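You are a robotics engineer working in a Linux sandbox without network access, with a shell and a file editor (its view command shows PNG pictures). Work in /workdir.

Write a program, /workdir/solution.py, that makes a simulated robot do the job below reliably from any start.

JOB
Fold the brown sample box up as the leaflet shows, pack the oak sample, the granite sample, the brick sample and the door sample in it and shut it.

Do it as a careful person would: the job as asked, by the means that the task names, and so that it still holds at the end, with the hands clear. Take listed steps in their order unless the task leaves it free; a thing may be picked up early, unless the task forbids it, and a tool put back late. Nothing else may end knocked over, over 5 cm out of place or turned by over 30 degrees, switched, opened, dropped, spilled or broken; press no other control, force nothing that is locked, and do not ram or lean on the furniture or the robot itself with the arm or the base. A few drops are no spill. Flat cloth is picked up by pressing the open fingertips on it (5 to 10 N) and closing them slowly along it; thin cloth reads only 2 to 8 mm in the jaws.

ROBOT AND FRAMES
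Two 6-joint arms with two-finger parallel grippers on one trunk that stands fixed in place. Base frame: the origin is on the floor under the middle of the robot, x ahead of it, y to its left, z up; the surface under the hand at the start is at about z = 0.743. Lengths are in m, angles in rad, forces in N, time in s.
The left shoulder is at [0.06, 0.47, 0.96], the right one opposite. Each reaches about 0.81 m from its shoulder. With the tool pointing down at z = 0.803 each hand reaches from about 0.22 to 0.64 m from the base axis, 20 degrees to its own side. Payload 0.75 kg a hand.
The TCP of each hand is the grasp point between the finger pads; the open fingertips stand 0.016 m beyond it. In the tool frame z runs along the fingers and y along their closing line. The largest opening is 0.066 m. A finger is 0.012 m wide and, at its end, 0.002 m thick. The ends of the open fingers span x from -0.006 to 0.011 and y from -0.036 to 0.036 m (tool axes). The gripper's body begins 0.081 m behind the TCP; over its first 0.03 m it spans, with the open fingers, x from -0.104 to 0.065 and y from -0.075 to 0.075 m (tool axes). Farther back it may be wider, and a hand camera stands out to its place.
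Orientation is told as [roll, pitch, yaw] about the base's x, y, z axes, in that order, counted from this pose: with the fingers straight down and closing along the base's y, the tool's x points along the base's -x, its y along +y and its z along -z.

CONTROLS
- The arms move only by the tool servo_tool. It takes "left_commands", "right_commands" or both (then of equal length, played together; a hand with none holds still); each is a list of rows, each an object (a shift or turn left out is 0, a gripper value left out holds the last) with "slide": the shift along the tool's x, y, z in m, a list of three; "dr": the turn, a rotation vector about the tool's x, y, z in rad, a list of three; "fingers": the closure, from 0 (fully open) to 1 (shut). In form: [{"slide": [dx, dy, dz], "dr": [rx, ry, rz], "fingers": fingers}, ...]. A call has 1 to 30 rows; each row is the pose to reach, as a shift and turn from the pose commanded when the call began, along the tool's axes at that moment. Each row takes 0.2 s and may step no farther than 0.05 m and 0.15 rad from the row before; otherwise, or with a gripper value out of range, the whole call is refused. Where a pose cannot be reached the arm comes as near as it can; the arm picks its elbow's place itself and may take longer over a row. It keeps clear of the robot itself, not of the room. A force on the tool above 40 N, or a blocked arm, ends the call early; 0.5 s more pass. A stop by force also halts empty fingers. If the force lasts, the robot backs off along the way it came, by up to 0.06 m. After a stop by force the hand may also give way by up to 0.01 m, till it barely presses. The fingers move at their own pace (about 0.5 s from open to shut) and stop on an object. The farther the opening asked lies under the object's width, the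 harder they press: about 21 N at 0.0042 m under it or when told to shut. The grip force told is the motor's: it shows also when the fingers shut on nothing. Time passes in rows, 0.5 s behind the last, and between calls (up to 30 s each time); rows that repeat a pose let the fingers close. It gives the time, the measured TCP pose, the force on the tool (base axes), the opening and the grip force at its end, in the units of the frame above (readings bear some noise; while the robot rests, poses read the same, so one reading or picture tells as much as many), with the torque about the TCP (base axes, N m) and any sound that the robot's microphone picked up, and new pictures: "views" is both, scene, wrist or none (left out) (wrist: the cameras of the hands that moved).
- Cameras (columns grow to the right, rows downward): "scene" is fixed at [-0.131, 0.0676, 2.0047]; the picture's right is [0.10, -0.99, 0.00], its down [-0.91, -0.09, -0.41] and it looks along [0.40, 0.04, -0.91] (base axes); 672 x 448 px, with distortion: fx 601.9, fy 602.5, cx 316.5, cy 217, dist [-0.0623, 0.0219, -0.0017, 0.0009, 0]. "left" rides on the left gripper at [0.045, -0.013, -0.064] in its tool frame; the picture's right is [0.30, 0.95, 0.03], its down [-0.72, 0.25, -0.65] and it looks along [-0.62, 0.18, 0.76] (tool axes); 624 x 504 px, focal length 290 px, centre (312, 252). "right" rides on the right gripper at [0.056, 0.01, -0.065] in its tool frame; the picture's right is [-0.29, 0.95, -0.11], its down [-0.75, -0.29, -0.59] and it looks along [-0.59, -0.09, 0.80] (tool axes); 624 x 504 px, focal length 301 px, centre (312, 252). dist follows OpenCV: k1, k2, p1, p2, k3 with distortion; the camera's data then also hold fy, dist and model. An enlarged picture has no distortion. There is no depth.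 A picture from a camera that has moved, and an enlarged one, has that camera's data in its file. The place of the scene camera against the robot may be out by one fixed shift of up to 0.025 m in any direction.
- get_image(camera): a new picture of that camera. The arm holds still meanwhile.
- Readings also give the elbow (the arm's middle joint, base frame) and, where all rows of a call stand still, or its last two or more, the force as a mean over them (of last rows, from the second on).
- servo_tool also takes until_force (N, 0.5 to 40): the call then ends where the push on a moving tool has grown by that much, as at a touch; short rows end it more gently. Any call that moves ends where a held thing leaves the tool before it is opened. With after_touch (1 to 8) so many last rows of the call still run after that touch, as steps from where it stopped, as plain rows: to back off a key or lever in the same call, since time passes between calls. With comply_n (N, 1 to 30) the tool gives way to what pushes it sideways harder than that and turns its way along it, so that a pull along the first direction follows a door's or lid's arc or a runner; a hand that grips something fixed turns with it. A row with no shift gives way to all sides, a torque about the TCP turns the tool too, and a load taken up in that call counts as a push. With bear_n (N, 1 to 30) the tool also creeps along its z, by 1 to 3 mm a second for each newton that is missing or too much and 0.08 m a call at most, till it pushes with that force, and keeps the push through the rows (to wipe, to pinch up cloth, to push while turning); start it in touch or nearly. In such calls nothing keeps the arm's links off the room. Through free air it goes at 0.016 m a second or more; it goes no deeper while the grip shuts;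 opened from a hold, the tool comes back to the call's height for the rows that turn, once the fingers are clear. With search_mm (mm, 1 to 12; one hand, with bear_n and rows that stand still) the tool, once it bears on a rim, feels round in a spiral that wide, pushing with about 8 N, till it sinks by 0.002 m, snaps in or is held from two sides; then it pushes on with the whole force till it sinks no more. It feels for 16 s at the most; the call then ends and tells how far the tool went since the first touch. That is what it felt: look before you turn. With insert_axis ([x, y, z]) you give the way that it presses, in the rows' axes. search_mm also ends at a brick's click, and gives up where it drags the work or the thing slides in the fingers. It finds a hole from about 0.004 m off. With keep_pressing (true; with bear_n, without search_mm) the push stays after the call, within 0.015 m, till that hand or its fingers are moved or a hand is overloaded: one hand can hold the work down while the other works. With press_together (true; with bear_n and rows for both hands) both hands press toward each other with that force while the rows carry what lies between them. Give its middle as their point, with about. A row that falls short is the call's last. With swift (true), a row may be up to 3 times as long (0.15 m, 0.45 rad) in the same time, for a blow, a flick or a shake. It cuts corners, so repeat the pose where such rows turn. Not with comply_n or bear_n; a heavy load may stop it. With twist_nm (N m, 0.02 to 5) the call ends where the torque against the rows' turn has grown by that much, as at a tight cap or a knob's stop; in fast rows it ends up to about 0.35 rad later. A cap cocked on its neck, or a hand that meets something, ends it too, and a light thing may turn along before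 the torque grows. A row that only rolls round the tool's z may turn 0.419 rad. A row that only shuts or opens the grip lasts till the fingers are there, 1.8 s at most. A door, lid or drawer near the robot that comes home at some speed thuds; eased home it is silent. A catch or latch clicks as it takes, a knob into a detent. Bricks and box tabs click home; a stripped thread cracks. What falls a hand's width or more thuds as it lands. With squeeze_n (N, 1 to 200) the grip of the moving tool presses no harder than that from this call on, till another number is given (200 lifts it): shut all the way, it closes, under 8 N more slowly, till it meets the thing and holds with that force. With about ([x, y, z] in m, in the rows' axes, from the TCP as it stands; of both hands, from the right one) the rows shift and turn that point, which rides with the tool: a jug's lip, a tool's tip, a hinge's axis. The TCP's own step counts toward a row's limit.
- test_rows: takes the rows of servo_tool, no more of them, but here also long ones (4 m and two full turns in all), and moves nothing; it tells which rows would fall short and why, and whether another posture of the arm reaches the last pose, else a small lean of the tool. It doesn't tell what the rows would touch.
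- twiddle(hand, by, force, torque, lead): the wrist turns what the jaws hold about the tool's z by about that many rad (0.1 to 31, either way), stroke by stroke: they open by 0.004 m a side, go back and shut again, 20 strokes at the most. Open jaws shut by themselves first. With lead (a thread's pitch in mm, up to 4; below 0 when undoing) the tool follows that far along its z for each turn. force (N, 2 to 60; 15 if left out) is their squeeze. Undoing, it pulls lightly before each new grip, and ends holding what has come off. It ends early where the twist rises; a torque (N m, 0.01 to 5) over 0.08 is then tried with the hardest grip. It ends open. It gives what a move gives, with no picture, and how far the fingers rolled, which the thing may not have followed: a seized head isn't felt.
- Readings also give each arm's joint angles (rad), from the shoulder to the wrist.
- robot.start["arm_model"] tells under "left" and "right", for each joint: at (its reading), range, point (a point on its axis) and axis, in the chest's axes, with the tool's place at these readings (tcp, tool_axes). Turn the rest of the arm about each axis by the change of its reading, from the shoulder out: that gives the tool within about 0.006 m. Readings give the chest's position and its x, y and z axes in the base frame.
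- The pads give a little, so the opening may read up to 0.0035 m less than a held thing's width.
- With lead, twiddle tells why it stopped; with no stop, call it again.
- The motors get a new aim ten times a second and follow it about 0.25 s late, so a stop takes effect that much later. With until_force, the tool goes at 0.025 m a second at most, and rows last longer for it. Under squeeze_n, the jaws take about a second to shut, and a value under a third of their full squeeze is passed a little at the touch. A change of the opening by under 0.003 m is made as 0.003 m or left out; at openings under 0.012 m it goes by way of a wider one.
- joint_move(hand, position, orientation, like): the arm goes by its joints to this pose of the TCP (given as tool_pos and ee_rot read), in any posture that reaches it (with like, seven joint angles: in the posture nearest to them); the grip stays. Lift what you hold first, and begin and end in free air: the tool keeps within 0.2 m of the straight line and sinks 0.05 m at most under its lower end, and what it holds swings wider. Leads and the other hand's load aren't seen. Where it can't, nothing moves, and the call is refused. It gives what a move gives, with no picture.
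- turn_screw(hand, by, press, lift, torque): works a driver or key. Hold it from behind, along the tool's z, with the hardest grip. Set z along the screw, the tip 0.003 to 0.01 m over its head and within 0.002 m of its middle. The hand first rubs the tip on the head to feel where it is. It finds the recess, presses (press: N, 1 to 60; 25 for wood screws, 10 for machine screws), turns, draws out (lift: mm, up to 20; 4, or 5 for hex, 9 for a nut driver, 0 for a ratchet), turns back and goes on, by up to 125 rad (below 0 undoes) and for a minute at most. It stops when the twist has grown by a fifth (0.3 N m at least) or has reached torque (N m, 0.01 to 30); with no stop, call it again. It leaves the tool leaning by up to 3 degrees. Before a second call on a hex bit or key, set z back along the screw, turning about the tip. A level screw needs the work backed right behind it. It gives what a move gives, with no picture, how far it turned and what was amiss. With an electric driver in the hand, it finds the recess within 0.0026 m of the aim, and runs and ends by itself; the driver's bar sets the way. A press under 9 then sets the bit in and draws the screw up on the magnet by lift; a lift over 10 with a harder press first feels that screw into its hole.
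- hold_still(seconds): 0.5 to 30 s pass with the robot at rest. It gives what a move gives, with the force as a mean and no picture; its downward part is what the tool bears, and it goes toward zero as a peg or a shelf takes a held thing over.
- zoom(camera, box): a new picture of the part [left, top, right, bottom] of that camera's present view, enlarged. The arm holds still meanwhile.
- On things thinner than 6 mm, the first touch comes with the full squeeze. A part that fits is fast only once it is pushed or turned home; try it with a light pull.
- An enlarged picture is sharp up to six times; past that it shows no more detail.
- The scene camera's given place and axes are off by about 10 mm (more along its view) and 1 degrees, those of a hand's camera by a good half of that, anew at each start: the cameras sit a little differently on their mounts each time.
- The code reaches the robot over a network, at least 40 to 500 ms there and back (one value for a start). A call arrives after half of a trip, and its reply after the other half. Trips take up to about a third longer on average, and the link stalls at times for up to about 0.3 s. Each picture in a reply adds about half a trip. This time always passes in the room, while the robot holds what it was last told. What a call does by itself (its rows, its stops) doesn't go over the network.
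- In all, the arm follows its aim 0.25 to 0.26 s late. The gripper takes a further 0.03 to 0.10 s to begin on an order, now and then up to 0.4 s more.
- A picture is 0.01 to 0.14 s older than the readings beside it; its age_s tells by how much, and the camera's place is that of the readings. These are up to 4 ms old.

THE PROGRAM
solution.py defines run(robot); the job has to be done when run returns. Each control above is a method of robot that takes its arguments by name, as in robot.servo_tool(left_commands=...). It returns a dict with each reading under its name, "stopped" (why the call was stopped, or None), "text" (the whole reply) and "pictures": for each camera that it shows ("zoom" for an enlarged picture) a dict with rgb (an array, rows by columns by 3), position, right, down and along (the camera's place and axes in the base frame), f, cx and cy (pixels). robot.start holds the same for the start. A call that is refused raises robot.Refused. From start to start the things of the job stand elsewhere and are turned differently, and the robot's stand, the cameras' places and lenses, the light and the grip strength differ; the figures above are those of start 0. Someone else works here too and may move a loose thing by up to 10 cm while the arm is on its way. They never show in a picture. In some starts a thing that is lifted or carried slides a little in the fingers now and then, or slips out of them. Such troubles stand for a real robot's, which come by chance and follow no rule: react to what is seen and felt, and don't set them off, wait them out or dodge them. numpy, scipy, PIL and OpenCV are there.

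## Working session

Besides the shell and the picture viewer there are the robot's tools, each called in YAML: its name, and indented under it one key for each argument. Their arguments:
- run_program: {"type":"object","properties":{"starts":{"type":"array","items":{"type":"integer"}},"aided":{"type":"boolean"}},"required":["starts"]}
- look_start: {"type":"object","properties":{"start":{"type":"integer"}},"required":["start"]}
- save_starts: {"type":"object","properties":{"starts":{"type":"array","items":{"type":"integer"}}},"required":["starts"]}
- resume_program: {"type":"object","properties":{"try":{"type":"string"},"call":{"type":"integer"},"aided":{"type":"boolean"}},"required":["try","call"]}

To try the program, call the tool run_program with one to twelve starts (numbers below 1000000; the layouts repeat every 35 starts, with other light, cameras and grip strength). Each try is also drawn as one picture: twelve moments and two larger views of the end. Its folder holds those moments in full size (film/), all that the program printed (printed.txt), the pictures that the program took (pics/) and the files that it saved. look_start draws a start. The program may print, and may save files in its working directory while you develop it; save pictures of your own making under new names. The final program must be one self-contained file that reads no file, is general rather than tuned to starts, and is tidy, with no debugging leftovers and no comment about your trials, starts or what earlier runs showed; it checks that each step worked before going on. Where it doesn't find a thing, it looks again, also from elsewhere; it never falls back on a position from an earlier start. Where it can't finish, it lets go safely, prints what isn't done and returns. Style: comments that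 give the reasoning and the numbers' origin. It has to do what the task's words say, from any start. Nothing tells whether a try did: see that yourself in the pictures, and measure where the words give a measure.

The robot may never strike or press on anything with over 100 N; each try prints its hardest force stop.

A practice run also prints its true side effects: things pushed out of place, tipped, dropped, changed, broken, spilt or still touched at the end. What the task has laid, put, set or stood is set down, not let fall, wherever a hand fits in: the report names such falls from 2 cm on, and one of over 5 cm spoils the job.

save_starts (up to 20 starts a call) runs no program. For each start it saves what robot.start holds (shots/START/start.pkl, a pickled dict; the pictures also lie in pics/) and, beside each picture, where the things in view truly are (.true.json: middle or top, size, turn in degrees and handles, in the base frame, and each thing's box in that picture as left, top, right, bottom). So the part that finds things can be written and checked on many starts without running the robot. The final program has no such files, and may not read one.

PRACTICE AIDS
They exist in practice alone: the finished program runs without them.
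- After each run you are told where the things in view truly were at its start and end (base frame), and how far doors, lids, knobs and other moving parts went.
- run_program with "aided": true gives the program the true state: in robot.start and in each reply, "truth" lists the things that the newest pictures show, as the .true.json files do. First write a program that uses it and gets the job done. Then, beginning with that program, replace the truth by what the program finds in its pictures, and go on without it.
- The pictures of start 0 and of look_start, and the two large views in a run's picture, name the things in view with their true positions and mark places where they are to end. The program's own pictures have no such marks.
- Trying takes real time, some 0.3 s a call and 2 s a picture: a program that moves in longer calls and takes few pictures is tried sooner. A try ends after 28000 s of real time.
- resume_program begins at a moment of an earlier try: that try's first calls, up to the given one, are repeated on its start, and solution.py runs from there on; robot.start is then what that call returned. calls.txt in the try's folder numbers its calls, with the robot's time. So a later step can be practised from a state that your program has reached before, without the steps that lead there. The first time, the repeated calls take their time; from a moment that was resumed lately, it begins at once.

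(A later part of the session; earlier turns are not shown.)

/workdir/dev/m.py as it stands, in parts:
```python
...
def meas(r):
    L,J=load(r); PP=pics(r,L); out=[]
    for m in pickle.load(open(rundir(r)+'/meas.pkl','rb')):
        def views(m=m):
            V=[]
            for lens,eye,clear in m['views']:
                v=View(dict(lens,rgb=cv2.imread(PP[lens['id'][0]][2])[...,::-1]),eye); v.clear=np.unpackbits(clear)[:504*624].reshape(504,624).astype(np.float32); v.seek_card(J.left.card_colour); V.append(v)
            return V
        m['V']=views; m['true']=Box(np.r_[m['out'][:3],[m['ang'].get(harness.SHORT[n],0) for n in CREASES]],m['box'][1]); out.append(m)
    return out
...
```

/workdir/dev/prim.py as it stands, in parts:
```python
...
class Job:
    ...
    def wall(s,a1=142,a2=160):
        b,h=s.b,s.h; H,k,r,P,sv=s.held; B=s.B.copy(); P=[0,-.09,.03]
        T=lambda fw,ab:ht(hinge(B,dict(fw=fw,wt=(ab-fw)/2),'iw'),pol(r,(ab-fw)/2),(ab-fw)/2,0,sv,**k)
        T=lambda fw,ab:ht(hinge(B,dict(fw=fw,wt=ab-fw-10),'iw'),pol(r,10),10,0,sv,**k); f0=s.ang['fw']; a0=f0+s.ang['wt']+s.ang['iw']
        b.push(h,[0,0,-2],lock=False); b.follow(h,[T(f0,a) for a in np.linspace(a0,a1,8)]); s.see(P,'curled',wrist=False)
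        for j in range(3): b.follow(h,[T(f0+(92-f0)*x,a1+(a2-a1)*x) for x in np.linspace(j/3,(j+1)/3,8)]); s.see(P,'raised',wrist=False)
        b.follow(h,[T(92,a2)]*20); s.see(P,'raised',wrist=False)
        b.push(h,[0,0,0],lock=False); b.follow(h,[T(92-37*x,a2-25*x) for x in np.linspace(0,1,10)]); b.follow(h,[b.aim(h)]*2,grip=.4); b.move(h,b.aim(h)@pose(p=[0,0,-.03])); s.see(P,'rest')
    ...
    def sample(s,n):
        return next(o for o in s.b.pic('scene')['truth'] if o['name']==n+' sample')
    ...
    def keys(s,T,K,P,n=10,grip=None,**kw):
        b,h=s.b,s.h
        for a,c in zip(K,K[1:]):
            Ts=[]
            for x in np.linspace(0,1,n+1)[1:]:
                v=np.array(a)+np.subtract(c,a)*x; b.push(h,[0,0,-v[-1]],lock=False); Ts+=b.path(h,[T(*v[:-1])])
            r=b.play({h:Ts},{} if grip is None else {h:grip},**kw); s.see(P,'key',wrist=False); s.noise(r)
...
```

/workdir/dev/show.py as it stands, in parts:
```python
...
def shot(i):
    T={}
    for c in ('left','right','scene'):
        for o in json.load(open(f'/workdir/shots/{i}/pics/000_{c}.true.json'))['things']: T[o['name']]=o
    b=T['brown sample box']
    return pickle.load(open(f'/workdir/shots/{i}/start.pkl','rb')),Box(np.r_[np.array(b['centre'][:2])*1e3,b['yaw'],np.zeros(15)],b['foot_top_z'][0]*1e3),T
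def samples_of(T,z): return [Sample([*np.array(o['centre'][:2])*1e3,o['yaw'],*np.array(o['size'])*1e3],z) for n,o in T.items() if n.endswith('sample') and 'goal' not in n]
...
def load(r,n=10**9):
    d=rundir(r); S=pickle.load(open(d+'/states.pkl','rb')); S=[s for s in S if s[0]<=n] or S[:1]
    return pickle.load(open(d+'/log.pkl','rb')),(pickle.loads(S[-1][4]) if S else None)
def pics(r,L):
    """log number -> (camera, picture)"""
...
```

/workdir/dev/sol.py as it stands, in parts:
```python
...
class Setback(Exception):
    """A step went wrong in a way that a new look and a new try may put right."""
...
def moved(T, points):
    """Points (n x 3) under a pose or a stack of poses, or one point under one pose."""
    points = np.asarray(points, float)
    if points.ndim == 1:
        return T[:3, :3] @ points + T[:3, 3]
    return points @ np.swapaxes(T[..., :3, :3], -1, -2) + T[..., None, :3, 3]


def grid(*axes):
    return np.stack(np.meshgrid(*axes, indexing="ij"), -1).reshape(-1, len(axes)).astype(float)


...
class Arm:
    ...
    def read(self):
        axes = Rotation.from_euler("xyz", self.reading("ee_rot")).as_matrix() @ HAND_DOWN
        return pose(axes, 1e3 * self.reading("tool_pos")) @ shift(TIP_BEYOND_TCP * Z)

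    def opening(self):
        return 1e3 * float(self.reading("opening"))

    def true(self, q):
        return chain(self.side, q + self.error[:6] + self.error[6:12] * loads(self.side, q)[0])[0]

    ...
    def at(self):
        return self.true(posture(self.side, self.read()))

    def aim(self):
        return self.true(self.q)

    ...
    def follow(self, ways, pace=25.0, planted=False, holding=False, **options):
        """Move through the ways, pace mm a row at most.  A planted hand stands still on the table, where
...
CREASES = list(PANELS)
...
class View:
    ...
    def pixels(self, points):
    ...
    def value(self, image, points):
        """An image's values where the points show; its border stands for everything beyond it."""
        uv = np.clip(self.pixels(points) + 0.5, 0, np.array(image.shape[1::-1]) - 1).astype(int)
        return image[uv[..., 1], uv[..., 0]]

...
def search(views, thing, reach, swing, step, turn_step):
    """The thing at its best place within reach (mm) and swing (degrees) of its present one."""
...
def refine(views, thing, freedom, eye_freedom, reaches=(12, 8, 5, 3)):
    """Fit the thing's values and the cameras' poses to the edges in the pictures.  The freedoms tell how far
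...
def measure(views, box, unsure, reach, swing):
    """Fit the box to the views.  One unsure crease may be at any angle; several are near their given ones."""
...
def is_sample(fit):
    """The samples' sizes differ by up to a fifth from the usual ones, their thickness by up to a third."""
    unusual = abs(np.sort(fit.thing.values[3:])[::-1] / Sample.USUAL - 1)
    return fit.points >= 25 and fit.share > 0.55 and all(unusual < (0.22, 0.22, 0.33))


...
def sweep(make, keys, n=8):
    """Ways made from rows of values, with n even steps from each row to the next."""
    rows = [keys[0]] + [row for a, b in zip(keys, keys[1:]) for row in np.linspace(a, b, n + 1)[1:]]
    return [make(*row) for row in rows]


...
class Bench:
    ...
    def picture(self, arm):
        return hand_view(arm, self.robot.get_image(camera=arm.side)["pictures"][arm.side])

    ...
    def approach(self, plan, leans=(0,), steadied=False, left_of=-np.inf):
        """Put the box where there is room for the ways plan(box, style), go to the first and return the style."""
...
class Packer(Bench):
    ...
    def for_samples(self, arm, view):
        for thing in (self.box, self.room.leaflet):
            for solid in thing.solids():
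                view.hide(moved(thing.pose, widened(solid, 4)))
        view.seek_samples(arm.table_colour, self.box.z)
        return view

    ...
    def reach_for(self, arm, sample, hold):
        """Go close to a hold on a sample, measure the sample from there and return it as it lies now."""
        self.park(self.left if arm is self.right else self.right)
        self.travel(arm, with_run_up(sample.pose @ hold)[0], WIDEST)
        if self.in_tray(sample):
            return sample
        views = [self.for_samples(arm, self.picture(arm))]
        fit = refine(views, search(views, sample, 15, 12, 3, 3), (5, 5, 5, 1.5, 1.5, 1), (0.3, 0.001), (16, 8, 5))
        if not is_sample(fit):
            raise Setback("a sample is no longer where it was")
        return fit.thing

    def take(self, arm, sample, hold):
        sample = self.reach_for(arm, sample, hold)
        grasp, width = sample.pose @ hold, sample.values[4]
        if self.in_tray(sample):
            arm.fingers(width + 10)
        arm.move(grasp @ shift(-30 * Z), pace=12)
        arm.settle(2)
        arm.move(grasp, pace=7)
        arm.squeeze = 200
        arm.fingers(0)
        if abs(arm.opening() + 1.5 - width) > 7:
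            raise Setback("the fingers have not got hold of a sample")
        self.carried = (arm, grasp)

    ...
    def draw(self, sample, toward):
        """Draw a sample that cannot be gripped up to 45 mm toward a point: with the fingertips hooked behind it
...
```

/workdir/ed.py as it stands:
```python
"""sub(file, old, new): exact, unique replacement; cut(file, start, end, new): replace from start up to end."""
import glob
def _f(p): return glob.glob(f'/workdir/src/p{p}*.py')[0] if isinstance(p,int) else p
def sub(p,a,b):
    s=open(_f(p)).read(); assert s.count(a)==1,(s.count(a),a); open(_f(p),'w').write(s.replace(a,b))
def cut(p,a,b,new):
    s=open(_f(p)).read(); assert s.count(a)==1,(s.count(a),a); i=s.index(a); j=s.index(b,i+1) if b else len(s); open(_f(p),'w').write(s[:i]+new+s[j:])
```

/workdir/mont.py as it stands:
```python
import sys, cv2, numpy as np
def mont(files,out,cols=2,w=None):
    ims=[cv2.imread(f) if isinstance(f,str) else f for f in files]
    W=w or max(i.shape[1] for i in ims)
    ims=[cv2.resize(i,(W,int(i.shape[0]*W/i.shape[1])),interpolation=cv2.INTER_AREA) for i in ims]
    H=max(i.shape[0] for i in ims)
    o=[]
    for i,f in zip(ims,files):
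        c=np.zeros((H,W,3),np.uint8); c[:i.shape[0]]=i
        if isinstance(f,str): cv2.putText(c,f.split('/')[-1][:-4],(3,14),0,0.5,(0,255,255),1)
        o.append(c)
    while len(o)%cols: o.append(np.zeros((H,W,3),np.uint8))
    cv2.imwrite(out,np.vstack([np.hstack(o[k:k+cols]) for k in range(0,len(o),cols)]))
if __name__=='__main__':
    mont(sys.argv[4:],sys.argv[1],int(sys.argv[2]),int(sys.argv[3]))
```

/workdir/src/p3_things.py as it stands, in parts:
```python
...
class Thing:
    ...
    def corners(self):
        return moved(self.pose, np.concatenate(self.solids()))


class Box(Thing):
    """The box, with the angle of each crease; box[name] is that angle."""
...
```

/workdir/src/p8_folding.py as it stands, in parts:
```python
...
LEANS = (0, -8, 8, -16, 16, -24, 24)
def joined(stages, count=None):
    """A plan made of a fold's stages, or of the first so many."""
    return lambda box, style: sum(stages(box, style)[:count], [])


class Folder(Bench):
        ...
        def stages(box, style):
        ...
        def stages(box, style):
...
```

View /workdir/tmp/o.png

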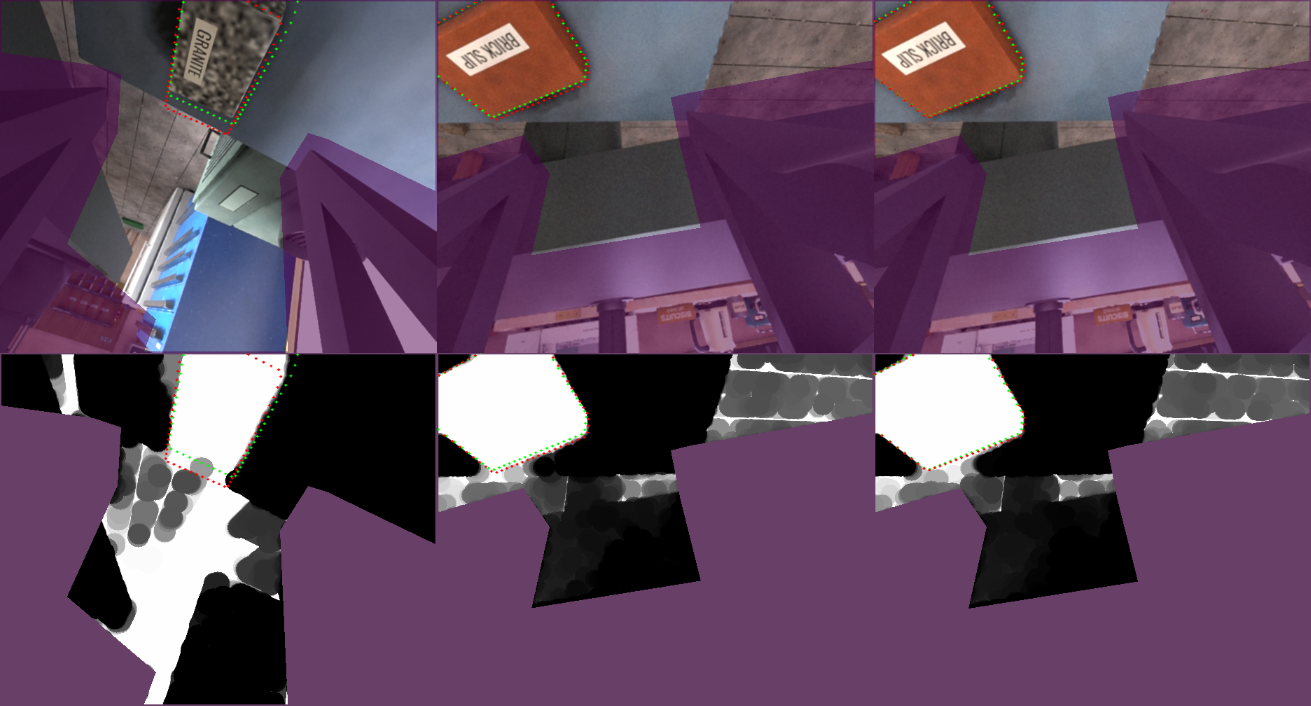

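```bash
cd /workdir && cat > tmp/e.py <<'E'
from ed import *
cut(9,'        views = [self.for_samples(arm, self.picture(arm))]','    def take(','''        view = self.for_samples(arm, self.picture(arm))
        fit = refine([view], search([view], sample, 15, 12, 3, 3), (5, 5, 5, 1.5, 1.5, 1), (0.3, 0.001), (16, 8, 5))
        if is_sample(fit):
            return fit.thing
        # At the picture's or the table's edge too little of the outline shows, but the top still has to be there.
        top = grid(np.linspace(-0.4, 0.4, 5), np.linspace(-0.4, 0.4, 5), [1]) * sample.values[3:]
        shown = view.value(view.evidence, moved(sample.pose, top))
        if shown.sum() < 0.5 * np.count_nonzero(shown):
            raise Setback("a sample is no longer where it was")
        return sample

''')
E
PYTHONPATH=. python3 tmp/e.py; sed -n '/def close_lid/,$p' src/p8_folding.py; for s in 15 5 14; do echo == $s; sed -n '/  shut/,$p' runs/077_start$s/log.txt | cut -c1-150 | grep -v "let_go\|  shut"; done
```

```text
    def close_lid(self):
        """Swing the lid over with the fingers astride the tuck's fold, squeeze the tuck under so that it passes
        inside the front wall, and press the lid home.  The right hand keeps the box from sliding meanwhile."""
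        def stages(box, style):
            crease, wall = box.crease("back wall"), box["back wall"] - 3

            def way(wall, lid, direction, opening, depth, press):
                # The outer fingertip lies on the lid at this depth behind the fold, aside from the right hand.
                tip = polar(55.1, wall) + polar(153.5, lid, CARD / 2) - polar(depth, max(direction, lid))
                return Way(across(crease, style, tip, direction, opening / 2, -48 * style.flip), opening, press,
                           box.folded({"back wall": wall, "lid": lid - wall}).corners())

            def squeezed(lid, tuck):
                return 88, lid, lid + tuck / 2 - 88, 66 * cos(tuck / 2), 31, 0

            lid = wall + box["lid"]
            first = (wall, lid, np.interp(lid, (32, 70, 96, 120, 150), (75, 105, 125, 125, 86)), 66, 20, 0)
            keys = [(70, 70, 105, 66, 20, 0), (94, 94, 125, 66, 20, 1), (94, 120, 125, 66, 20, 2),
                    (91, 138, 110, 66, 16, 0), (91, 150, 86, 66, 16, 1), (89, 150, 91, 59, 31, 1),
                    squeezed(152, 85), squeezed(154, 110), squeezed(166, 110)]
            ways = sweep(way, [first] + [key for key in keys if key[1] > min(lid, 149)], 10)
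            return ([Way(ways[0].pose @ shift(-75 * Z), WIDEST), ways[0]], ways,
                    sweep(way, [keys[-1], (88, 168, 115, 46, 31, 2)]),
                    sweep(way, [(88, 168, 115, 46, 31, 2), (88, 174, 100, 55, 31, 5), (90, 181, 100, 60, 31, 12)]))

        arm, style = self.left, self.approach(joined(stages, 3), LEANS, steadied=True)
        reach, swing, ease, home = stages(self.box, style)
        arm.follow(reach, pace=10)
        self.expect(*({"back wall": a, "lid": b, "tuck": c}
                      for a, b, c in ((89, 92, 88), (85, 80, 88), (65, 60, 68), (50, 50, 66), (42, 25, 64))))
        arm.bear(swing, -99, 22, per_call=10)
        if (arm.at() - arm.aim())[2, 3] > 6:  # Its edge should now be 10 mm below the top of the wall.
            raise Setback("the tuck has landed on the front wall")
        arm.follow(ease)
        self.stop_steadying()
        arm.bear(home, -99, 22, per_call=6)
        self.let_creep()
        arm.rise(60, pace=8)
== 15
1026 2463s   close_lid 
1026 2463s    choose [425. 260.   8.] 8 1 lee 15
1026 2463s    slide_to [425. 260.   8.]
1039 2502s    look 426 256 7.0 (d6,-3,0 t0) fw=92/90 bw=32/35 n520 0.87 F8
1039 2502s    choose [426. 256.   7.] 8 1 lee 13
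1062 2562s    SETBACK in close_lid the tuck has landed on the front wall
1074 2598s  look 428 262 6.6 (d6,-0,-0 t0) fw=90/90 bw=39/40 l=40/41 lf=60/64 rfe=82/90 rbe=92/88 lbe=93/88 rlw=98/101 n584 0.88 F14
1074 2598s   close_lid 
1074 2598s    choose [428. 262.   7.] 8 1 lee 11
1111 2721s   look 447 244 -2.0 (d6,-3,0 t0) fw=93/90 wt=88/94 iw=100/85 bw=86/87 l=89/88 lf=88/91 rs=93/91 ls=91/91 rfe=87/90 n715 0.98 F32
1111 2721s   SETBACK in shut the lid does not stay shut
1118 2737s  look 446 244 -1.9 (d5,-3,0 t0) lfe=89/90 n755 0.96 F8
1118 2737s   close_lid 
1118 2737s    choose [380. 180. -16.] 0 -1 lee 16
1118 2737s    slide_to [380. 180. -16.]
1132 2779s    look 382 189 -16.4 (d5,0,-0 t0) fw=89/90 bw=88/88 rfe=90/90 n633 0.93 F30
1132 2779s    choose [382. 189. -16.] 0 -1 lee 13
1135 2802s    in_place 0.66
1176 2901s   look 384 189 -16.2 (d7,-0,-0 t0) l=92/93 lf=89/87 ls=87/91 n679 0.91 F16
1177 2919s  DONE 384 189 -16.2 (d7,-0,-0 t0)
1177 2919s  real 2527s cpu 293s
== 5
883 2270s   close_lid 
883 2270s    choose [380. 300.  16.] 0 1 lee 17
883 2270s    slide_to [380. 300.  16.]
896 2305s    look 383 302 15.0 (d5,-5,-1 t0) n445 0.88 F5
896 2305s    choose [383. 302.  15.] 0 1 lee 15
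934 2416s   look 383 301 14.9 (d5,-7,-1 t0) fw=92/90 bw=85/88 l=86/94 lf=65/85 ls=90/90 lfe=88/90 lbe=95/90 n572 0.88 F16
934 2416s   SETBACK in shut the lid does not stay shut
941 2444s  look 383 303 14.9 (d5,-5,-1 t0) l=82/94 lf=75/85 n568 0.84 F5
941 2444s   close_lid 
941 2444s    choose [383. 303.  15.] 0 1 lee 15
975 2546s   look 384 302 14.7 (d5,-6,-0 t0) l=84/94 lf=77/86 n590 0.89 F18
975 2546s   SETBACK in shut the lid does not stay shut
982 2565s  look 384 301 14.7 (d5,-7,-0 t0) l=92/94 lf=70/86 rfe=84/90 n583 0.94 F6
983 2570s  DONE 384 301 14.7 (d5,-7,-0 t0)
983 2570s  real 2229s cpu 200s
== 14
839 2042s   close_lid 
839 2042s    choose [440. 260. -16.] 0 1 lee 12
839 2042s    slide_to [440. 260. -16.]
853 2080s    look 443 257 -18.0 (d-9,-1,0 t0) rbe=84/87 n465 0.93 F6
853 2080s    choose [443. 257. -18.] 0 1 lee 10
877 2138s    SETBACK in close_lid the tuck has landed on the front wall
889 2174s  look 444 259 -18.7 (d-9,0,0 t0) bw=40/40 l=45/42 lf=60/64 rbe=87/88 lbe=91/89 rlw=94/101 llw=98/99 n471 0.85 F13
889 2174s   close_lid 
889 2174s    choose [444. 259. -19.] 0 1 lee 7
908 2233s    STOP stopped in row 10 (left hand): the held thing left the tool; the commanded pose is now the measured one
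930 2294s   look 448 264 -20.7 (d-14,0,0 t0) bw=87/88 l=92/95 lf=91/85 rs=87/91 ls=95/91 rbe=84/90 n712 0.91 F22
931 2301s  DONE 448 264 -20.7 (d-14,0,0 t0)
931 2301s  real 2018s cpu 192s
```

```bash
cd /workdir && cat ll | head -20; cat > dev/d.py <<'E'
from show import *
for d in sorted(glob.glob('/workdir/runs/07[67]*')):
    r=d[14:]; txt=open(d+'/log.txt').read().split('\n')
    ns=[int(l.split()[0]) for l in txt if '  close_lid' in l]
    if not ns: continue
    L,J=load(r); a=J.left
    for n in ns:
        es=[e for e in L if e['n']>n and 'st' in e and 'left_opening' in e]
        k=[i for i,e in enumerate(es) if e['st']['right'][4]][0]
        es=[e for e in es[k:] if e['st']['left'][4]][:10]; o=[]
        for e in es[3:]:
            a.reply=e; o.append('%3.0f/%-3.0f'%((a.at()-a.true(e['st']['left'][1]))[2,3],e['left_ft_force'][2]))
        print(r,n,' '.join(o))
E
./py dev/d.py
```

```text
#!/bin/sh
/workdir/py dev/l.py "$@" | sed -E 's/,-?[0-9]+,-?[0-9]+ t/ t/; s/ t0$//; s/in //; s/out //'
076_start3 845  -1/1     0/0     1/0    -0/1     1/1     2/2     1/1  
076_start4 871  -3/1    -1/-1   -1/0    -2/2    -0/1     1/1     1/1  
076_start6 985  -2/1    -1/0    -0/0    -1/2     1/0     1/0     1/2  
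076_start8 917  -2/1    -1/0    -1/-0   -1/2     1/0     2/2     2/2  
077_start10 791  -3/1    -2/-0   -1/0    -2/1     1/2     1/2     0/2  
077_start11 1067  -2/-0   -1/-1   -0/-1   -1/2     1/0     0/2     1/2  
077_start12 869  -2/0    -0/-1    0/0    -2/2     1/1     2/1     1/3  
077_start13 1027  -3/1    -1/-0   -1/0    -2/2     1/1     2/2     2/2  
077_start14 839  -1/-0    1/-1   -1/1    -1/2     1/1     2/1     6/7  
077_start14 889  15/8    27/20   18/18    7/0     3/4     5/1     4/2  
077_start15 1026  -2/0    -1/-0   -1/0    -0/2     2/1     2/2     7/9  
077_start15 1074  17/13   31/23   15/16    2/1     2/3     2/2     1/2  
077_start15 1118  -1/1    -1/-0    0/1     0/2    -3/-2   -4/-2   -8/1  
077_start17 995  -2/1    -1/0    -0/-0   -1/2     0/1     1/2     2/2  
077_start18 903  -2/1    -1/-0   -1/1     0/2     1/0     1/2     1/2  
077_start19 779  -1/0    -1/-0   -1/1    -2/2     1/2     1/2     1/1  
077_start5 883  -2/0    -1/-1   -0/-1   -1/2     1/1     1/2     1/1  
077_start5 941  -1/0    -1/-0   -1/2    -0/1    -2/-2   -4/-2   -8/1  
077_start9 947  -1/1    -2/-0   -1/-0   -1/2     1/1     1/1     2/2  
```

```bash
cd /workdir && cat > dev/d.py <<'E'
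from show import *
ims=[]
for r,a,b in (('077_start14',856,930),('077_start15',1042,1105),('077_start18',919,950)):
    L,J=load(r,a); PP=pics(r,L); B=inv(J.box.pose); print(r,{k:round(J.box[k]) for k in CREASES if 'wing' in k or 'tuck' in k or 'back' in k or 'side' in k})
    for e in L:
        if a<=e['n']<=b and 'left_opening' in e and e['st']['left'][4]:
            J.left.reply=J.right.reply=e; aim=(B@J.left.true(e['st']['left'][1]))[:3,3]
            if aim[1]<110 and aim[2]<200 and (B@J.right.at())[2,3]<80: print(e['n'],aim.round(),((B@J.left.at())[:3,3]-aim).round(),(B[:3,:3]@e['left_ft_force']).round(),'%.0f'%J.left.opening(),e['left_grasp_force'],'R',(B@J.right.at())[:3,3].round(),(B[:3,:3]@e['right_ft_force']).round())
    if r[-1]!='8':
        ns=[n for n in sorted(PP) if a<n<b][:2]; ims.append(np.hstack([cv2.imread(PP[n][2]) for n in ns]))
cv2.imwrite('tmp/o.png',np.vstack(ims))
E
./py dev/d.py | sed -E 's/\. */ /g; s/ +/ /g'
```

```text
077_start14 {'back wall': 35, 'tuck': 63, 'far side': 89, 'far back ear': 84, 'far wing': 102, 'near side': 89, 'near back ear': 91, 'near wing': 99}
869 [ 48 60 175 ] [-1 -0 -1 ] [-3 1 0 ] 66 0 3 R [-88 -71 60 ] [-0 -3 12 ]
870 [ 48 -7 158 ] [ 1 2 -1 ] [-5 5 -0 ] 66 0 7 R [-88 -71 60 ] [ 1 -2 13 ]
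871 [ 48 -48 140 ] [0 4 1 ] [ 3 -0 -1 ] 66 0 7 R [-88 -71 60 ] [ 0 -2 12 ]
872 [ 48 -69 130 ] [ 1 2 -1 ] [ 7 -2 1 ] 66 0 8 R [-88 -71 60 ] [-0 -2 11 ]
873 [ 48 -54 120 ] [ 0 2 -1 ] [-1 1 2 ] 59 0 0 R [-88 -71 60 ] [-0 -2 13 ]
874 [ 48 -48 109 ] [-0 -2 1 ] [-4 1 1 ] 50 0 1 R [-88 -71 60 ] [ 0 -3 12 ]
875 [ 48 -43 102 ] [ 0 -4 2 ] [-4 1 1 ] 39 1 7 R [-88 -71 60 ] [ 0 -1 12 ]
876 [ 48 -49 78 ] [-1 -6 6 ] [-6 2 7 ] 40 4 4 R [-88 -71 60 ] [ 1 -1 11 ]
877 [ 48 -49 75 ] [-0 -5 8 ] [-8 3 10 ] 40 6 2 R [-88 -71 60 ] [ 1 -0 11 ]
903 [ 49 63 175 ] [-1 -1 -1 ] [-5 2 0 ] 66 0 0 R [-88 -68 59 ] [-2 -3 12 ]
904 [ 49 -5 158 ] [ 1 3 -1 ] [-5 3 1 ] 66 0 1 R [-88 -68 59 ] [-2 -2 12 ]
905 [ 48 -46 140 ] [ 7 22 15 ] [5 2 8 ] 66 0 5 R [-87 -68 59 ] [-2 0 10 ]
906 [ 48 -67 130 ] [14 30 27 ] [-2 8 20 ] 66 0 1 R [-87 -68 60 ] [-2 0 9 ]
907 [ 48 -52 120 ] [13 18 18 ] [ 5 3 18 ] 60 2 5 R [-87 -68 60 ] [-2 1 10 ]
908 [ 48 -46 109 ] [7 1 7 ] [-1 -1 0 ] 50 2 2 R [-87 -68 60 ] [-0 -1 4 ]
909 [ 48 -46 109 ] [6 1 3 ] [ 4 -3 4 ] 51 0 7 R [-87 -68 60 ] [0 0 3 ]
910 [ 48 -41 102 ] [2 2 5 ] [-6 1 1 ] 38 1 0 R [-87 -68 60 ] [ 0 -0 -0 ]
911 [ 48 -47 78 ] [3 2 4 ] [-6 1 2 ] 38 0 6 R [-87 -68 60 ] [ 0 1 -0 ]
912 [ 48 -47 75 ] [4 2 4 ] [-6 2 2 ] 38 1 0 R [-87 -68 60 ] [-1 2 -1 ]
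913 [ 48 -55 74 ] [4 9 4 ] [ 6 -3 -0 ] 45 0 1 R [-87 -68 60 ] [ 0 1 -0 ]
077_start15 {'back wall': 32, 'tuck': 61, 'far side': 89, 'far back ear': 92, 'far wing': 102, 'near side': 89, 'near back ear': 93, 'near wing': 97}
1054 [ 48 60 175 ] [ 1 0 -1 ] [-4 3 1 ] 66 0 1 R [-88 -71 65 ] [-4 -2 12 ]
1055 [ 48 -7 158 ] [ 1 2 -2 ] [-4 6 0 ] 66 0 1 R [-87 -72 65 ] [-4 -3 12 ]
1056 [ 48 -48 140 ] [ 2 3 -1 ] [ 4 -3 -0 ] 66 0 0 R [-87 -72 65 ] [-2 -2 12 ]
1057 [ 48 -69 130 ] [ 2 2 -1 ] [ 5 -5 0 ] 66 0 1 R [-87 -72 65 ] [-4 -2 11 ]
1058 [ 48 -54 120 ] [-0 2 -0 ] [ 1 -0 2 ] 60 0 0 R [-87 -72 65 ] [-4 -3 12 ]
1059 [ 48 -48 109 ] [ 1 -1 2 ] [-3 3 1 ] 51 0 1 R [-87 -72 65 ] [-4 -2 12 ]
1060 [ 48 -43 102 ] [ 0 -2 2 ] [-3 3 2 ] 38 0 8 R [-87 -72 65 ] [-3 -2 12 ]
1061 [ 48 -49 78 ] [-1 -4 7 ] [-7 6 9 ] 40 3 9 R [-87 -72 65 ] [-3 -2 12 ]
1062 [ 48 -49 75 ] [-2 -4 10 ] [-8 5 10 ] 40 5 7 R [-87 -72 65 ] [-3 -2 12 ]
1088 [ 51 67 175 ] [ 0 -0 -0 ] [-3 3 -0 ] 66 0 1 R [-80 -67 66 ] [-2 -3 15 ]
1089 [ 51 -2 158 ] [ 0 -0 -1 ] [-4 5 0 ] 66 0 2 R [-80 -67 66 ] [-1 -2 15 ]
1090 [ 50 -43 140 ] [11 13 17 ] [ 3 2 13 ] 66 0 9 R [-80 -67 65 ] [-2 -2 15 ]
1091 [ 50 -64 130 ] [14 7 31 ] [-4 5 23 ] 66 0 6 R [-80 -68 64 ] [-1 -1 12 ]
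1092 [ 50 -49 120 ] [13 2 15 ] [ 4 -1 16 ] 60 0 7 R [-82 -67 63 ] [-0 -1 16 ]
1093 [ 50 -43 109 ] [-1 -6 2 ] [-3 1 1 ] 51 0 5 R [-82 -67 64 ] [-2 -2 13 ]
1094 [ 50 -38 102 ] [-2 -7 2 ] [-4 2 3 ] 40 1 0 R [-82 -67 64 ] [-1 -2 13 ]
1095 [ 50 -44 78 ] [-3 -7 2 ] [-3 2 2 ] 38 1 2 R [-82 -67 64 ] [-0 -3 12 ]
1096 [ 50 -44 75 ] [-4 -7 1 ] [-4 2 2 ] 38 0 5 R [-82 -67 64 ] [-1 -2 13 ]
1097 [ 50 -52 74 ] [-4 -5 -1 ] [ 4 -7 1 ] 45 1 9 R [-82 -67 64 ] [-0 -1 13 ]
077_start18 {'back wall': 34, 'tuck': 64, 'far side': 90, 'far back ear': 90, 'far wing': 92, 'near side': 89, 'near back ear': 90, 'near wing': 95}
934 [ 48 60 175 ] [-0 -0 -0 ] [-2 4 -0 ] 66 0 0 R [-82 -75 64 ] [ 1 -1 13 ]
935 [ 48 -7 158 ] [ 0 1 -2 ] [-4 7 1 ] 66 0 1 R [-82 -75 64 ] [ 1 -2 15 ]
936 [ 48 -48 140 ] [ 2 2 -1 ] [ 4 -5 -0 ] 66 0 2 R [-82 -75 64 ] [-0 -1 14 ]
937 [ 48 -69 130 ] [ 2 1 -1 ] [ 3 -4 1 ] 66 0 1 R [-82 -75 64 ] [ 1 -1 14 ]
938 [ 48 -54 120 ] [1 0 0 ] [ 0 -0 2 ] 60 0 0 R [-82 -75 64 ] [ 1 -1 12 ]
939 [ 48 -48 109 ] [ 1 -2 1 ] [-3 3 0 ] 51 0 1 R [-82 -75 64 ] [ 1 -1 14 ]
940 [ 48 -43 102 ] [-1 -3 1 ] [-2 4 2 ] 39 0 6 R [-82 -75 64 ] [ 0 -1 13 ]
941 [ 48 -49 78 ] [-1 -4 1 ] [-3 4 2 ] 39 1 2 R [-82 -75 64 ] [ 0 -1 14 ]
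942 [ 48 -49 75 ] [-1 -4 1 ] [-5 5 2 ] 39 0 1 R [-82 -75 64 ] [ 1 -1 14 ]
943 [ 48 -57 74 ] [ 1 0 -2 ] [ 5 -5 -1 ] 45 0 8 R [-82 -75 64 ] [ 0 -2 15 ]
```

View /workdir/tmp/o.png

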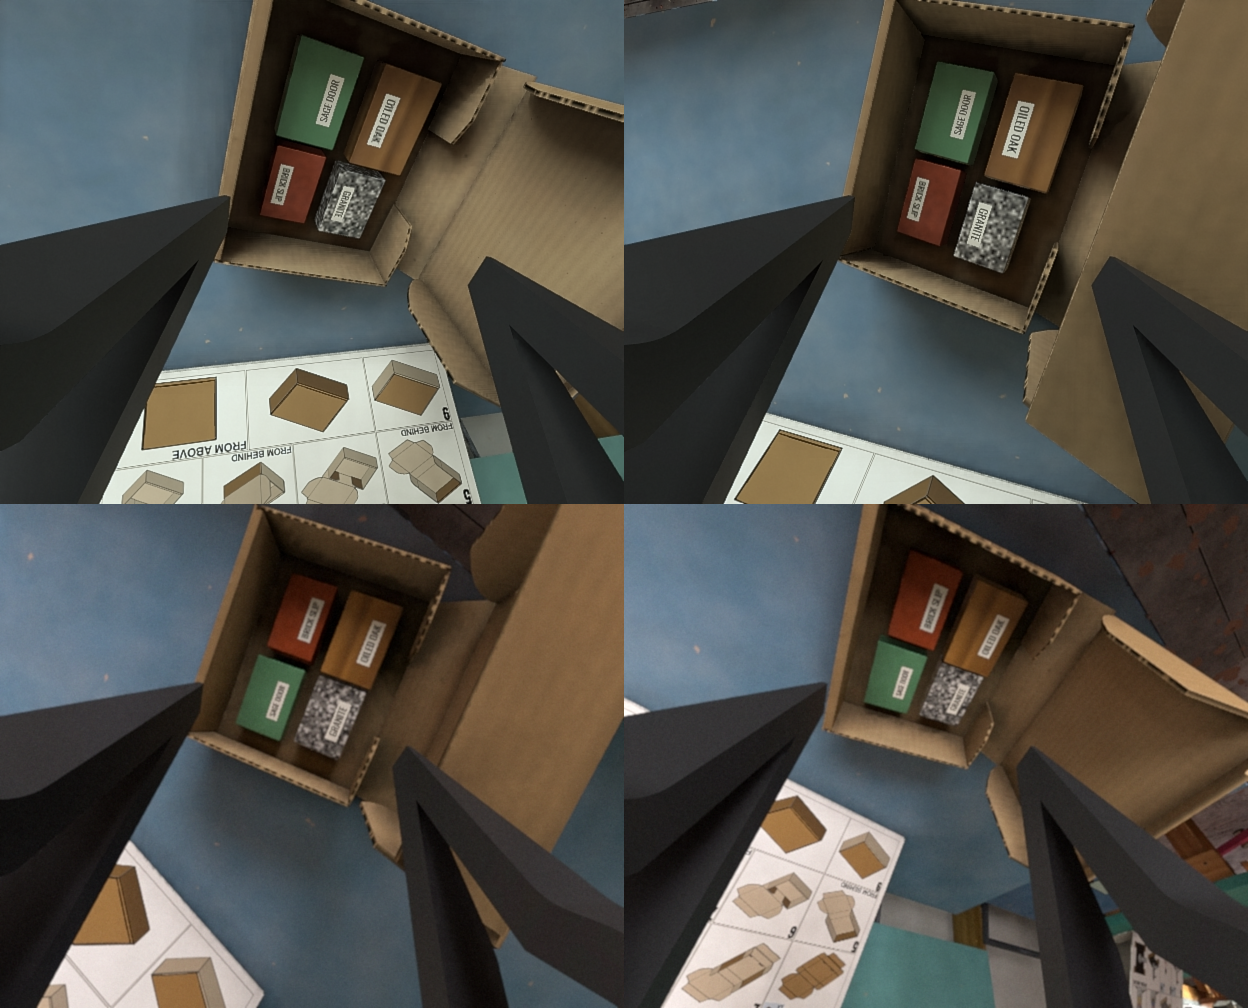

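```bash
cd /workdir && sed -n '1,/^class Thing/p' src/p3_things.py | grep -v '^$'; cat > dev/d.py <<'E'
from show import *
for d in sorted(glob.glob('/workdir/runs/07[67]*')):
    r=d[14:]; txt=open(d+'/log.txt').read().split('\n')
    ns=[int(l.split()[0]) for l in txt if '  close_lid' in l]
    if not ns: continue
    M=pickle.load(open(d+'/meas.pkl','rb')); m=[m for m in M if m['n']<=ns[0]][-1]; T=m['truth']; b=T['brown sample box']
    B=Box(np.r_[np.array(b['centre'][:2])*1e3,b['yaw'],np.zeros(15)],740)
    C=np.concatenate([moved(inv(B.pose),s.corners()) for s in samples_of(T,743)])
    print(r,C.min(0)[:2].round(),C.max(0)[:2].round(),{k:round(m['ang'].get(k,0)) for k in ('llw','rlw','lf','lbe','rbe')},m['out'][[3+CREASES.index(k) for k in ('near wing','far wing')]].round())
E
./py dev/d.py
```

```text
# ------------------------------------------------------------------------------------------------------ things
CARD = 3.0
# A crease keeps this share of the angle to which it was bent, if it is held there: it creeps for some 10 s.
KEEPS, CREEP_TIME = 0.6, 10
Panel = namedtuple("Panel", "parent crease width pieces")
def die_cut():
    """The blank as measured in enlarged pictures.  Its frame lies under the middle of the bottom, with y toward
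    the lid and x toward the side that is farther from the robot.  A crease's frame has x across the panel and z
    out of its inner face; a panel is made of convex pieces, each given by the corners of both its faces."""
    panels = {}
    def add(name, parent, at, outward, width, *pieces):
        solids = [np.array([(x, y, z) for x, y in piece for z in (0, CARD)], float) for piece in pieces]
        panels[name] = Panel(parent, lying([*at, heading(outward)], CARD / 2), width, solids)
    def mirrored(half, m=-1):
        return [(m * x, y) for x, y in half]
    def whole(*half):
        return list(half) + mirrored(half)
    tab = [(36, -196), (38, -199), (69, -199), (71, -196)]
    # The box lies on its bottom or on its back wall and lid, so both hinge on the crease between them.
    add("bottom", None, (0, 81.5), -Y, 163, whole((96.5, -81.5), (96.5, 81.5)))
    add("front wall", "bottom", (0, -81.5), -Y, 55, whole((96.5, -81.5), (98.3, -87), (98.3, -136.5)))
    add("wall top", "front wall", (0, -136.5), -Y, 7, whole((94, -136.5), (94, -143.5)))
    add("inner wall", "wall top", (0, -143.5), -Y, 52.5, whole((94, -143.5), (91, -196)), tab, mirrored(tab))
    add("back wall", None, (0, 81.5), Y, 55.1, whole((96.5, 81.5), (97, 136.6)))
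    add("lid", "back wall", (0, 136.6), Y, 152, whole((92, 136.6), (92, 288.5)))
    add("tuck", "lid", (0, 288.5), Y, 45.9, whole((87.5, 288.5), (76, 334.4)))
    for side, m in (("far", 1), ("near", -1)):
        add(f"{side} side", "bottom", (m * 96.5, 0), m * X, 55.5,
            mirrored([(96.5, -78.3), (152, -78.3), (152, 78.3), (96.5, 78.3)], m))
        add(f"{side} front ear", f"{side} side", (m * 125, -78.3), -Y, 59.9,
            mirrored([(100, -78.3), (100, -138.2), (140, -138.2), (150, -118.2), (150, -78.3)], m))
        add(f"{side} back ear", f"{side} side", (m * 125, 78.3), Y, 58.5,
            mirrored([(100, 78.3), (100, 136.8), (140, 136.8), (150, 116.8), (150, 78.3)], m))
        add(f"{side} wing", "lid", (m * 91.5, 228), m * X, 47.9,
            mirrored([(91.5, 142), (102, 143.6), (111.4, 149.9), (120.4, 160), (130.1, 174.5), (139.4, 192.8),
                      (139.4, 262.8), (91.5, 281.2)], m))
    return panels
PANELS = die_cut()
CREASES = list(PANELS)
# The leaflet on its stand, measured in the scene pictures: half its width, and how far its top edge lies behind
# and above its foot.
LEAFLET_HALF, LEAFLET_BACK, LEAFLET_UP = 205.0, 150.0, 255.0
class Thing:
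076_start3 [-75. -50.] [68. 58.] {'llw': 94, 'rlw': 92, 'lf': 63, 'lbe': 84, 'rbe': 87} [94. 92.]
076_start4 [-82. -50.] [70. 60.] {'llw': 96, 'rlw': 102, 'lf': 64, 'lbe': 85, 'rbe': 87} [ 88. 100.]
076_start6 [-74. -49.] [72. 60.] {'llw': 95, 'rlw': 96, 'lf': 63, 'lbe': 84, 'rbe': 84} [93. 95.]
076_start8 [-72. -49.] [67. 63.] {'llw': 93, 'rlw': 92, 'lf': 63, 'lbe': 85, 'rbe': 84} [93. 92.]
077_start10 [-77. -59.] [70. 59.] {'llw': 98, 'rlw': 97, 'lf': 63, 'lbe': 84, 'rbe': 86} [98. 99.]
077_start11 [-76. -48.] [67. 61.] {'llw': 90, 'rlw': 97, 'lf': 63, 'lbe': 84, 'rbe': 85} [91. 96.]
077_start12 [-75. -51.] [68. 60.] {'llw': 92, 'rlw': 97, 'lf': 63, 'lbe': 84, 'rbe': 86} [91. 98.]
077_start13 [-78. -48.] [72. 62.] {'llw': 96, 'rlw': 103, 'lf': 63, 'lbe': 85, 'rbe': 84} [ 96. 103.]
077_start14 [-73. -50.] [70. 61.] {'llw': 100, 'rlw': 101, 'lf': 63, 'lbe': 85, 'rbe': 87} [ 99. 102.]
077_start15 [-74. -54.] [76. 57.] {'llw': 96, 'rlw': 102, 'lf': 64, 'lbe': 85, 'rbe': 84} [ 97. 102.]
077_start17 [-77. -50.] [67. 60.] {'llw': 95, 'rlw': 94, 'lf': 64, 'lbe': 86, 'rbe': 84} [92. 93.]
077_start18 [-71. -50.] [72. 57.] {'llw': 95, 'rlw': 92, 'lf': 63, 'lbe': 86, 'rbe': 84} [95. 92.]
077_start19 [-77. -54.] [74. 58.] {'llw': 97, 'rlw': 96, 'lf': 63, 'lbe': 84, 'rbe': 84} [96. 96.]
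077_start5 [-72. -52.] [70. 60.] {'llw': 95, 'rlw': 98, 'lf': 63, 'lbe': 85, 'rbe': 86} [95. 99.]
077_start9 [-82. -50.] [70. 60.] {'llw': 98, 'rlw': 95, 'lf': 63, 'lbe': 85, 'rbe': 84} [97. 95.]
```

```bash
cd /workdir && grep -n -A8 "^def joined" src/p8_folding.py; cat > tmp/e.py <<'E'
from ed import *
sub(8,'''                    sweep(way, [keys[-1], (88, 168, 115, 46, 31, 2)]),''','''                    sweep(way, [keys[-1], (88, 166, 133, 27, 31, 0), keys[-1]], 5),
                    sweep(way, [keys[-1], (88, 168, 115, 46, 31, 2)]),''')
sub(8,'''        arm, style = self.left, self.approach(joined(stages, 3), LEANS, steadied=True)
        reach, swing, ease, home = stages(self.box, style)''','''        def landed():  # The tuck's edge should by then be 10 mm below the top of the wall.
            return (arm.at() - arm.aim())[2, 3] > 5

        arm, style = self.left, self.approach(joined(stages, 4), LEANS, steadied=True)
        reach, swing, tighter, ease, home = stages(self.box, style)''')
sub(8,'''        if (arm.at() - arm.aim())[2, 3] > 6:  # Its edge should now be 10 mm below the top of the wall.
''','''        if landed():
            arm.follow(tighter)
        if landed():
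''')
E
PYTHONPATH=. python3 tmp/e.py; cat dev/m.py
```

```text
6:def joined(stages, count=None):
7-    """A plan made of a fold's stages, or of the first so many."""
8-    return lambda box, style: sum(stages(box, style)[:count], [])
9-
10-
11-class Folder(Bench):
12-    """The ways of folding.  The box weighs next to nothing, so in each the table takes the counter force."""
13-
14-    def lean_share(self, style):
"""m.py RUN n [n...]: redo a measurement offline and draw it"""
from show import *
def meas(r):
    L,J=load(r); PP=pics(r,L); out=[]
    for m in pickle.load(open(rundir(r)+'/meas.pkl','rb')):
        def views(m=m):
            V=[]
            for lens,eye,clear in m['views']:
                v=View(dict(lens,rgb=cv2.imread(PP[lens['id'][0]][2])[...,::-1]),eye); v.clear=np.unpackbits(clear)[:504*624].reshape(504,624).astype(np.float32); v.seek_card(J.left.card_colour); V.append(v)
            return V
        m['V']=views; m['true']=Box(np.r_[m['out'][:3],[m['ang'].get(harness.SHORT[n],0) for n in CREASES]],m['box'][1]); out.append(m)
    return out
if __name__=='__main__':
    ims=[]
    for a in sys.argv[1:]:
        r,n=a.split(':'); m=[m for m in meas(r) if m['n']==int(n)][0]; V=m['V']()
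        f=measure(V,Box(*m["box"]),*(m["args"]+(130,30))[:3]); print(f.thing.values,f.points,f.share,'\n',m['true'].values)
        for v in V[:2]: ims+=[draw(v,f.thing)]
        ims+=[draw(V[1],f.thing,ev=True)]
    cv2.imwrite('/workdir/tmp/m.png',np.vstack([np.hstack(ims[k:k+3]) for k in range(0,len(ims),3)]))
```

```bash
cd /workdir && cat > dev/d.py <<'E'
from m import *
K=[3+CREASES.index(k) for k in ('back wall','lid','tuck')]
ms=[m for m in meas('077_start5') if m['n']==934]
for m in ms:
    V=m['V'](); f=measure(V,Box(*m['box']),*m['args']); print(m['box'][0][K],f.thing.values[K],f.points,round(f.share,2))
m=ms[0]; f=measure(V,Box(*m['box']),*m['args'])
def crop(v,im):
    c=v.pixels(moved(f.thing.pose,(0,0,40))).astype(int); im=cv2.copyMakeBorder(im,200,200,220,220,0); return im[c[1]+30:c[1]+370,c[0]+20:c[0]+420]
cv2.imwrite('tmp/o.png',np.vstack([np.hstack([crop(v,draw(v,f.thing,ev=e)) for v in V]) for e in (0,1)]))
E
./py dev/d.py
```

```text
[89. 92. 88.] [85.4 86.1 65. ] 572 0.88
[85. 80. 88.] [86.9 81.5 86.9] 528 0.85
[65. 60. 68.] [87.2 45.2 61. ] 469 0.74
[50. 50. 66.] [36.  34.  60.5] 322 0.63
[42. 25. 64.] [33. 14. 59.] 321 0.66
[36.3  0.  63.7] [35.3  0.  47.7] 317 0.68
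```

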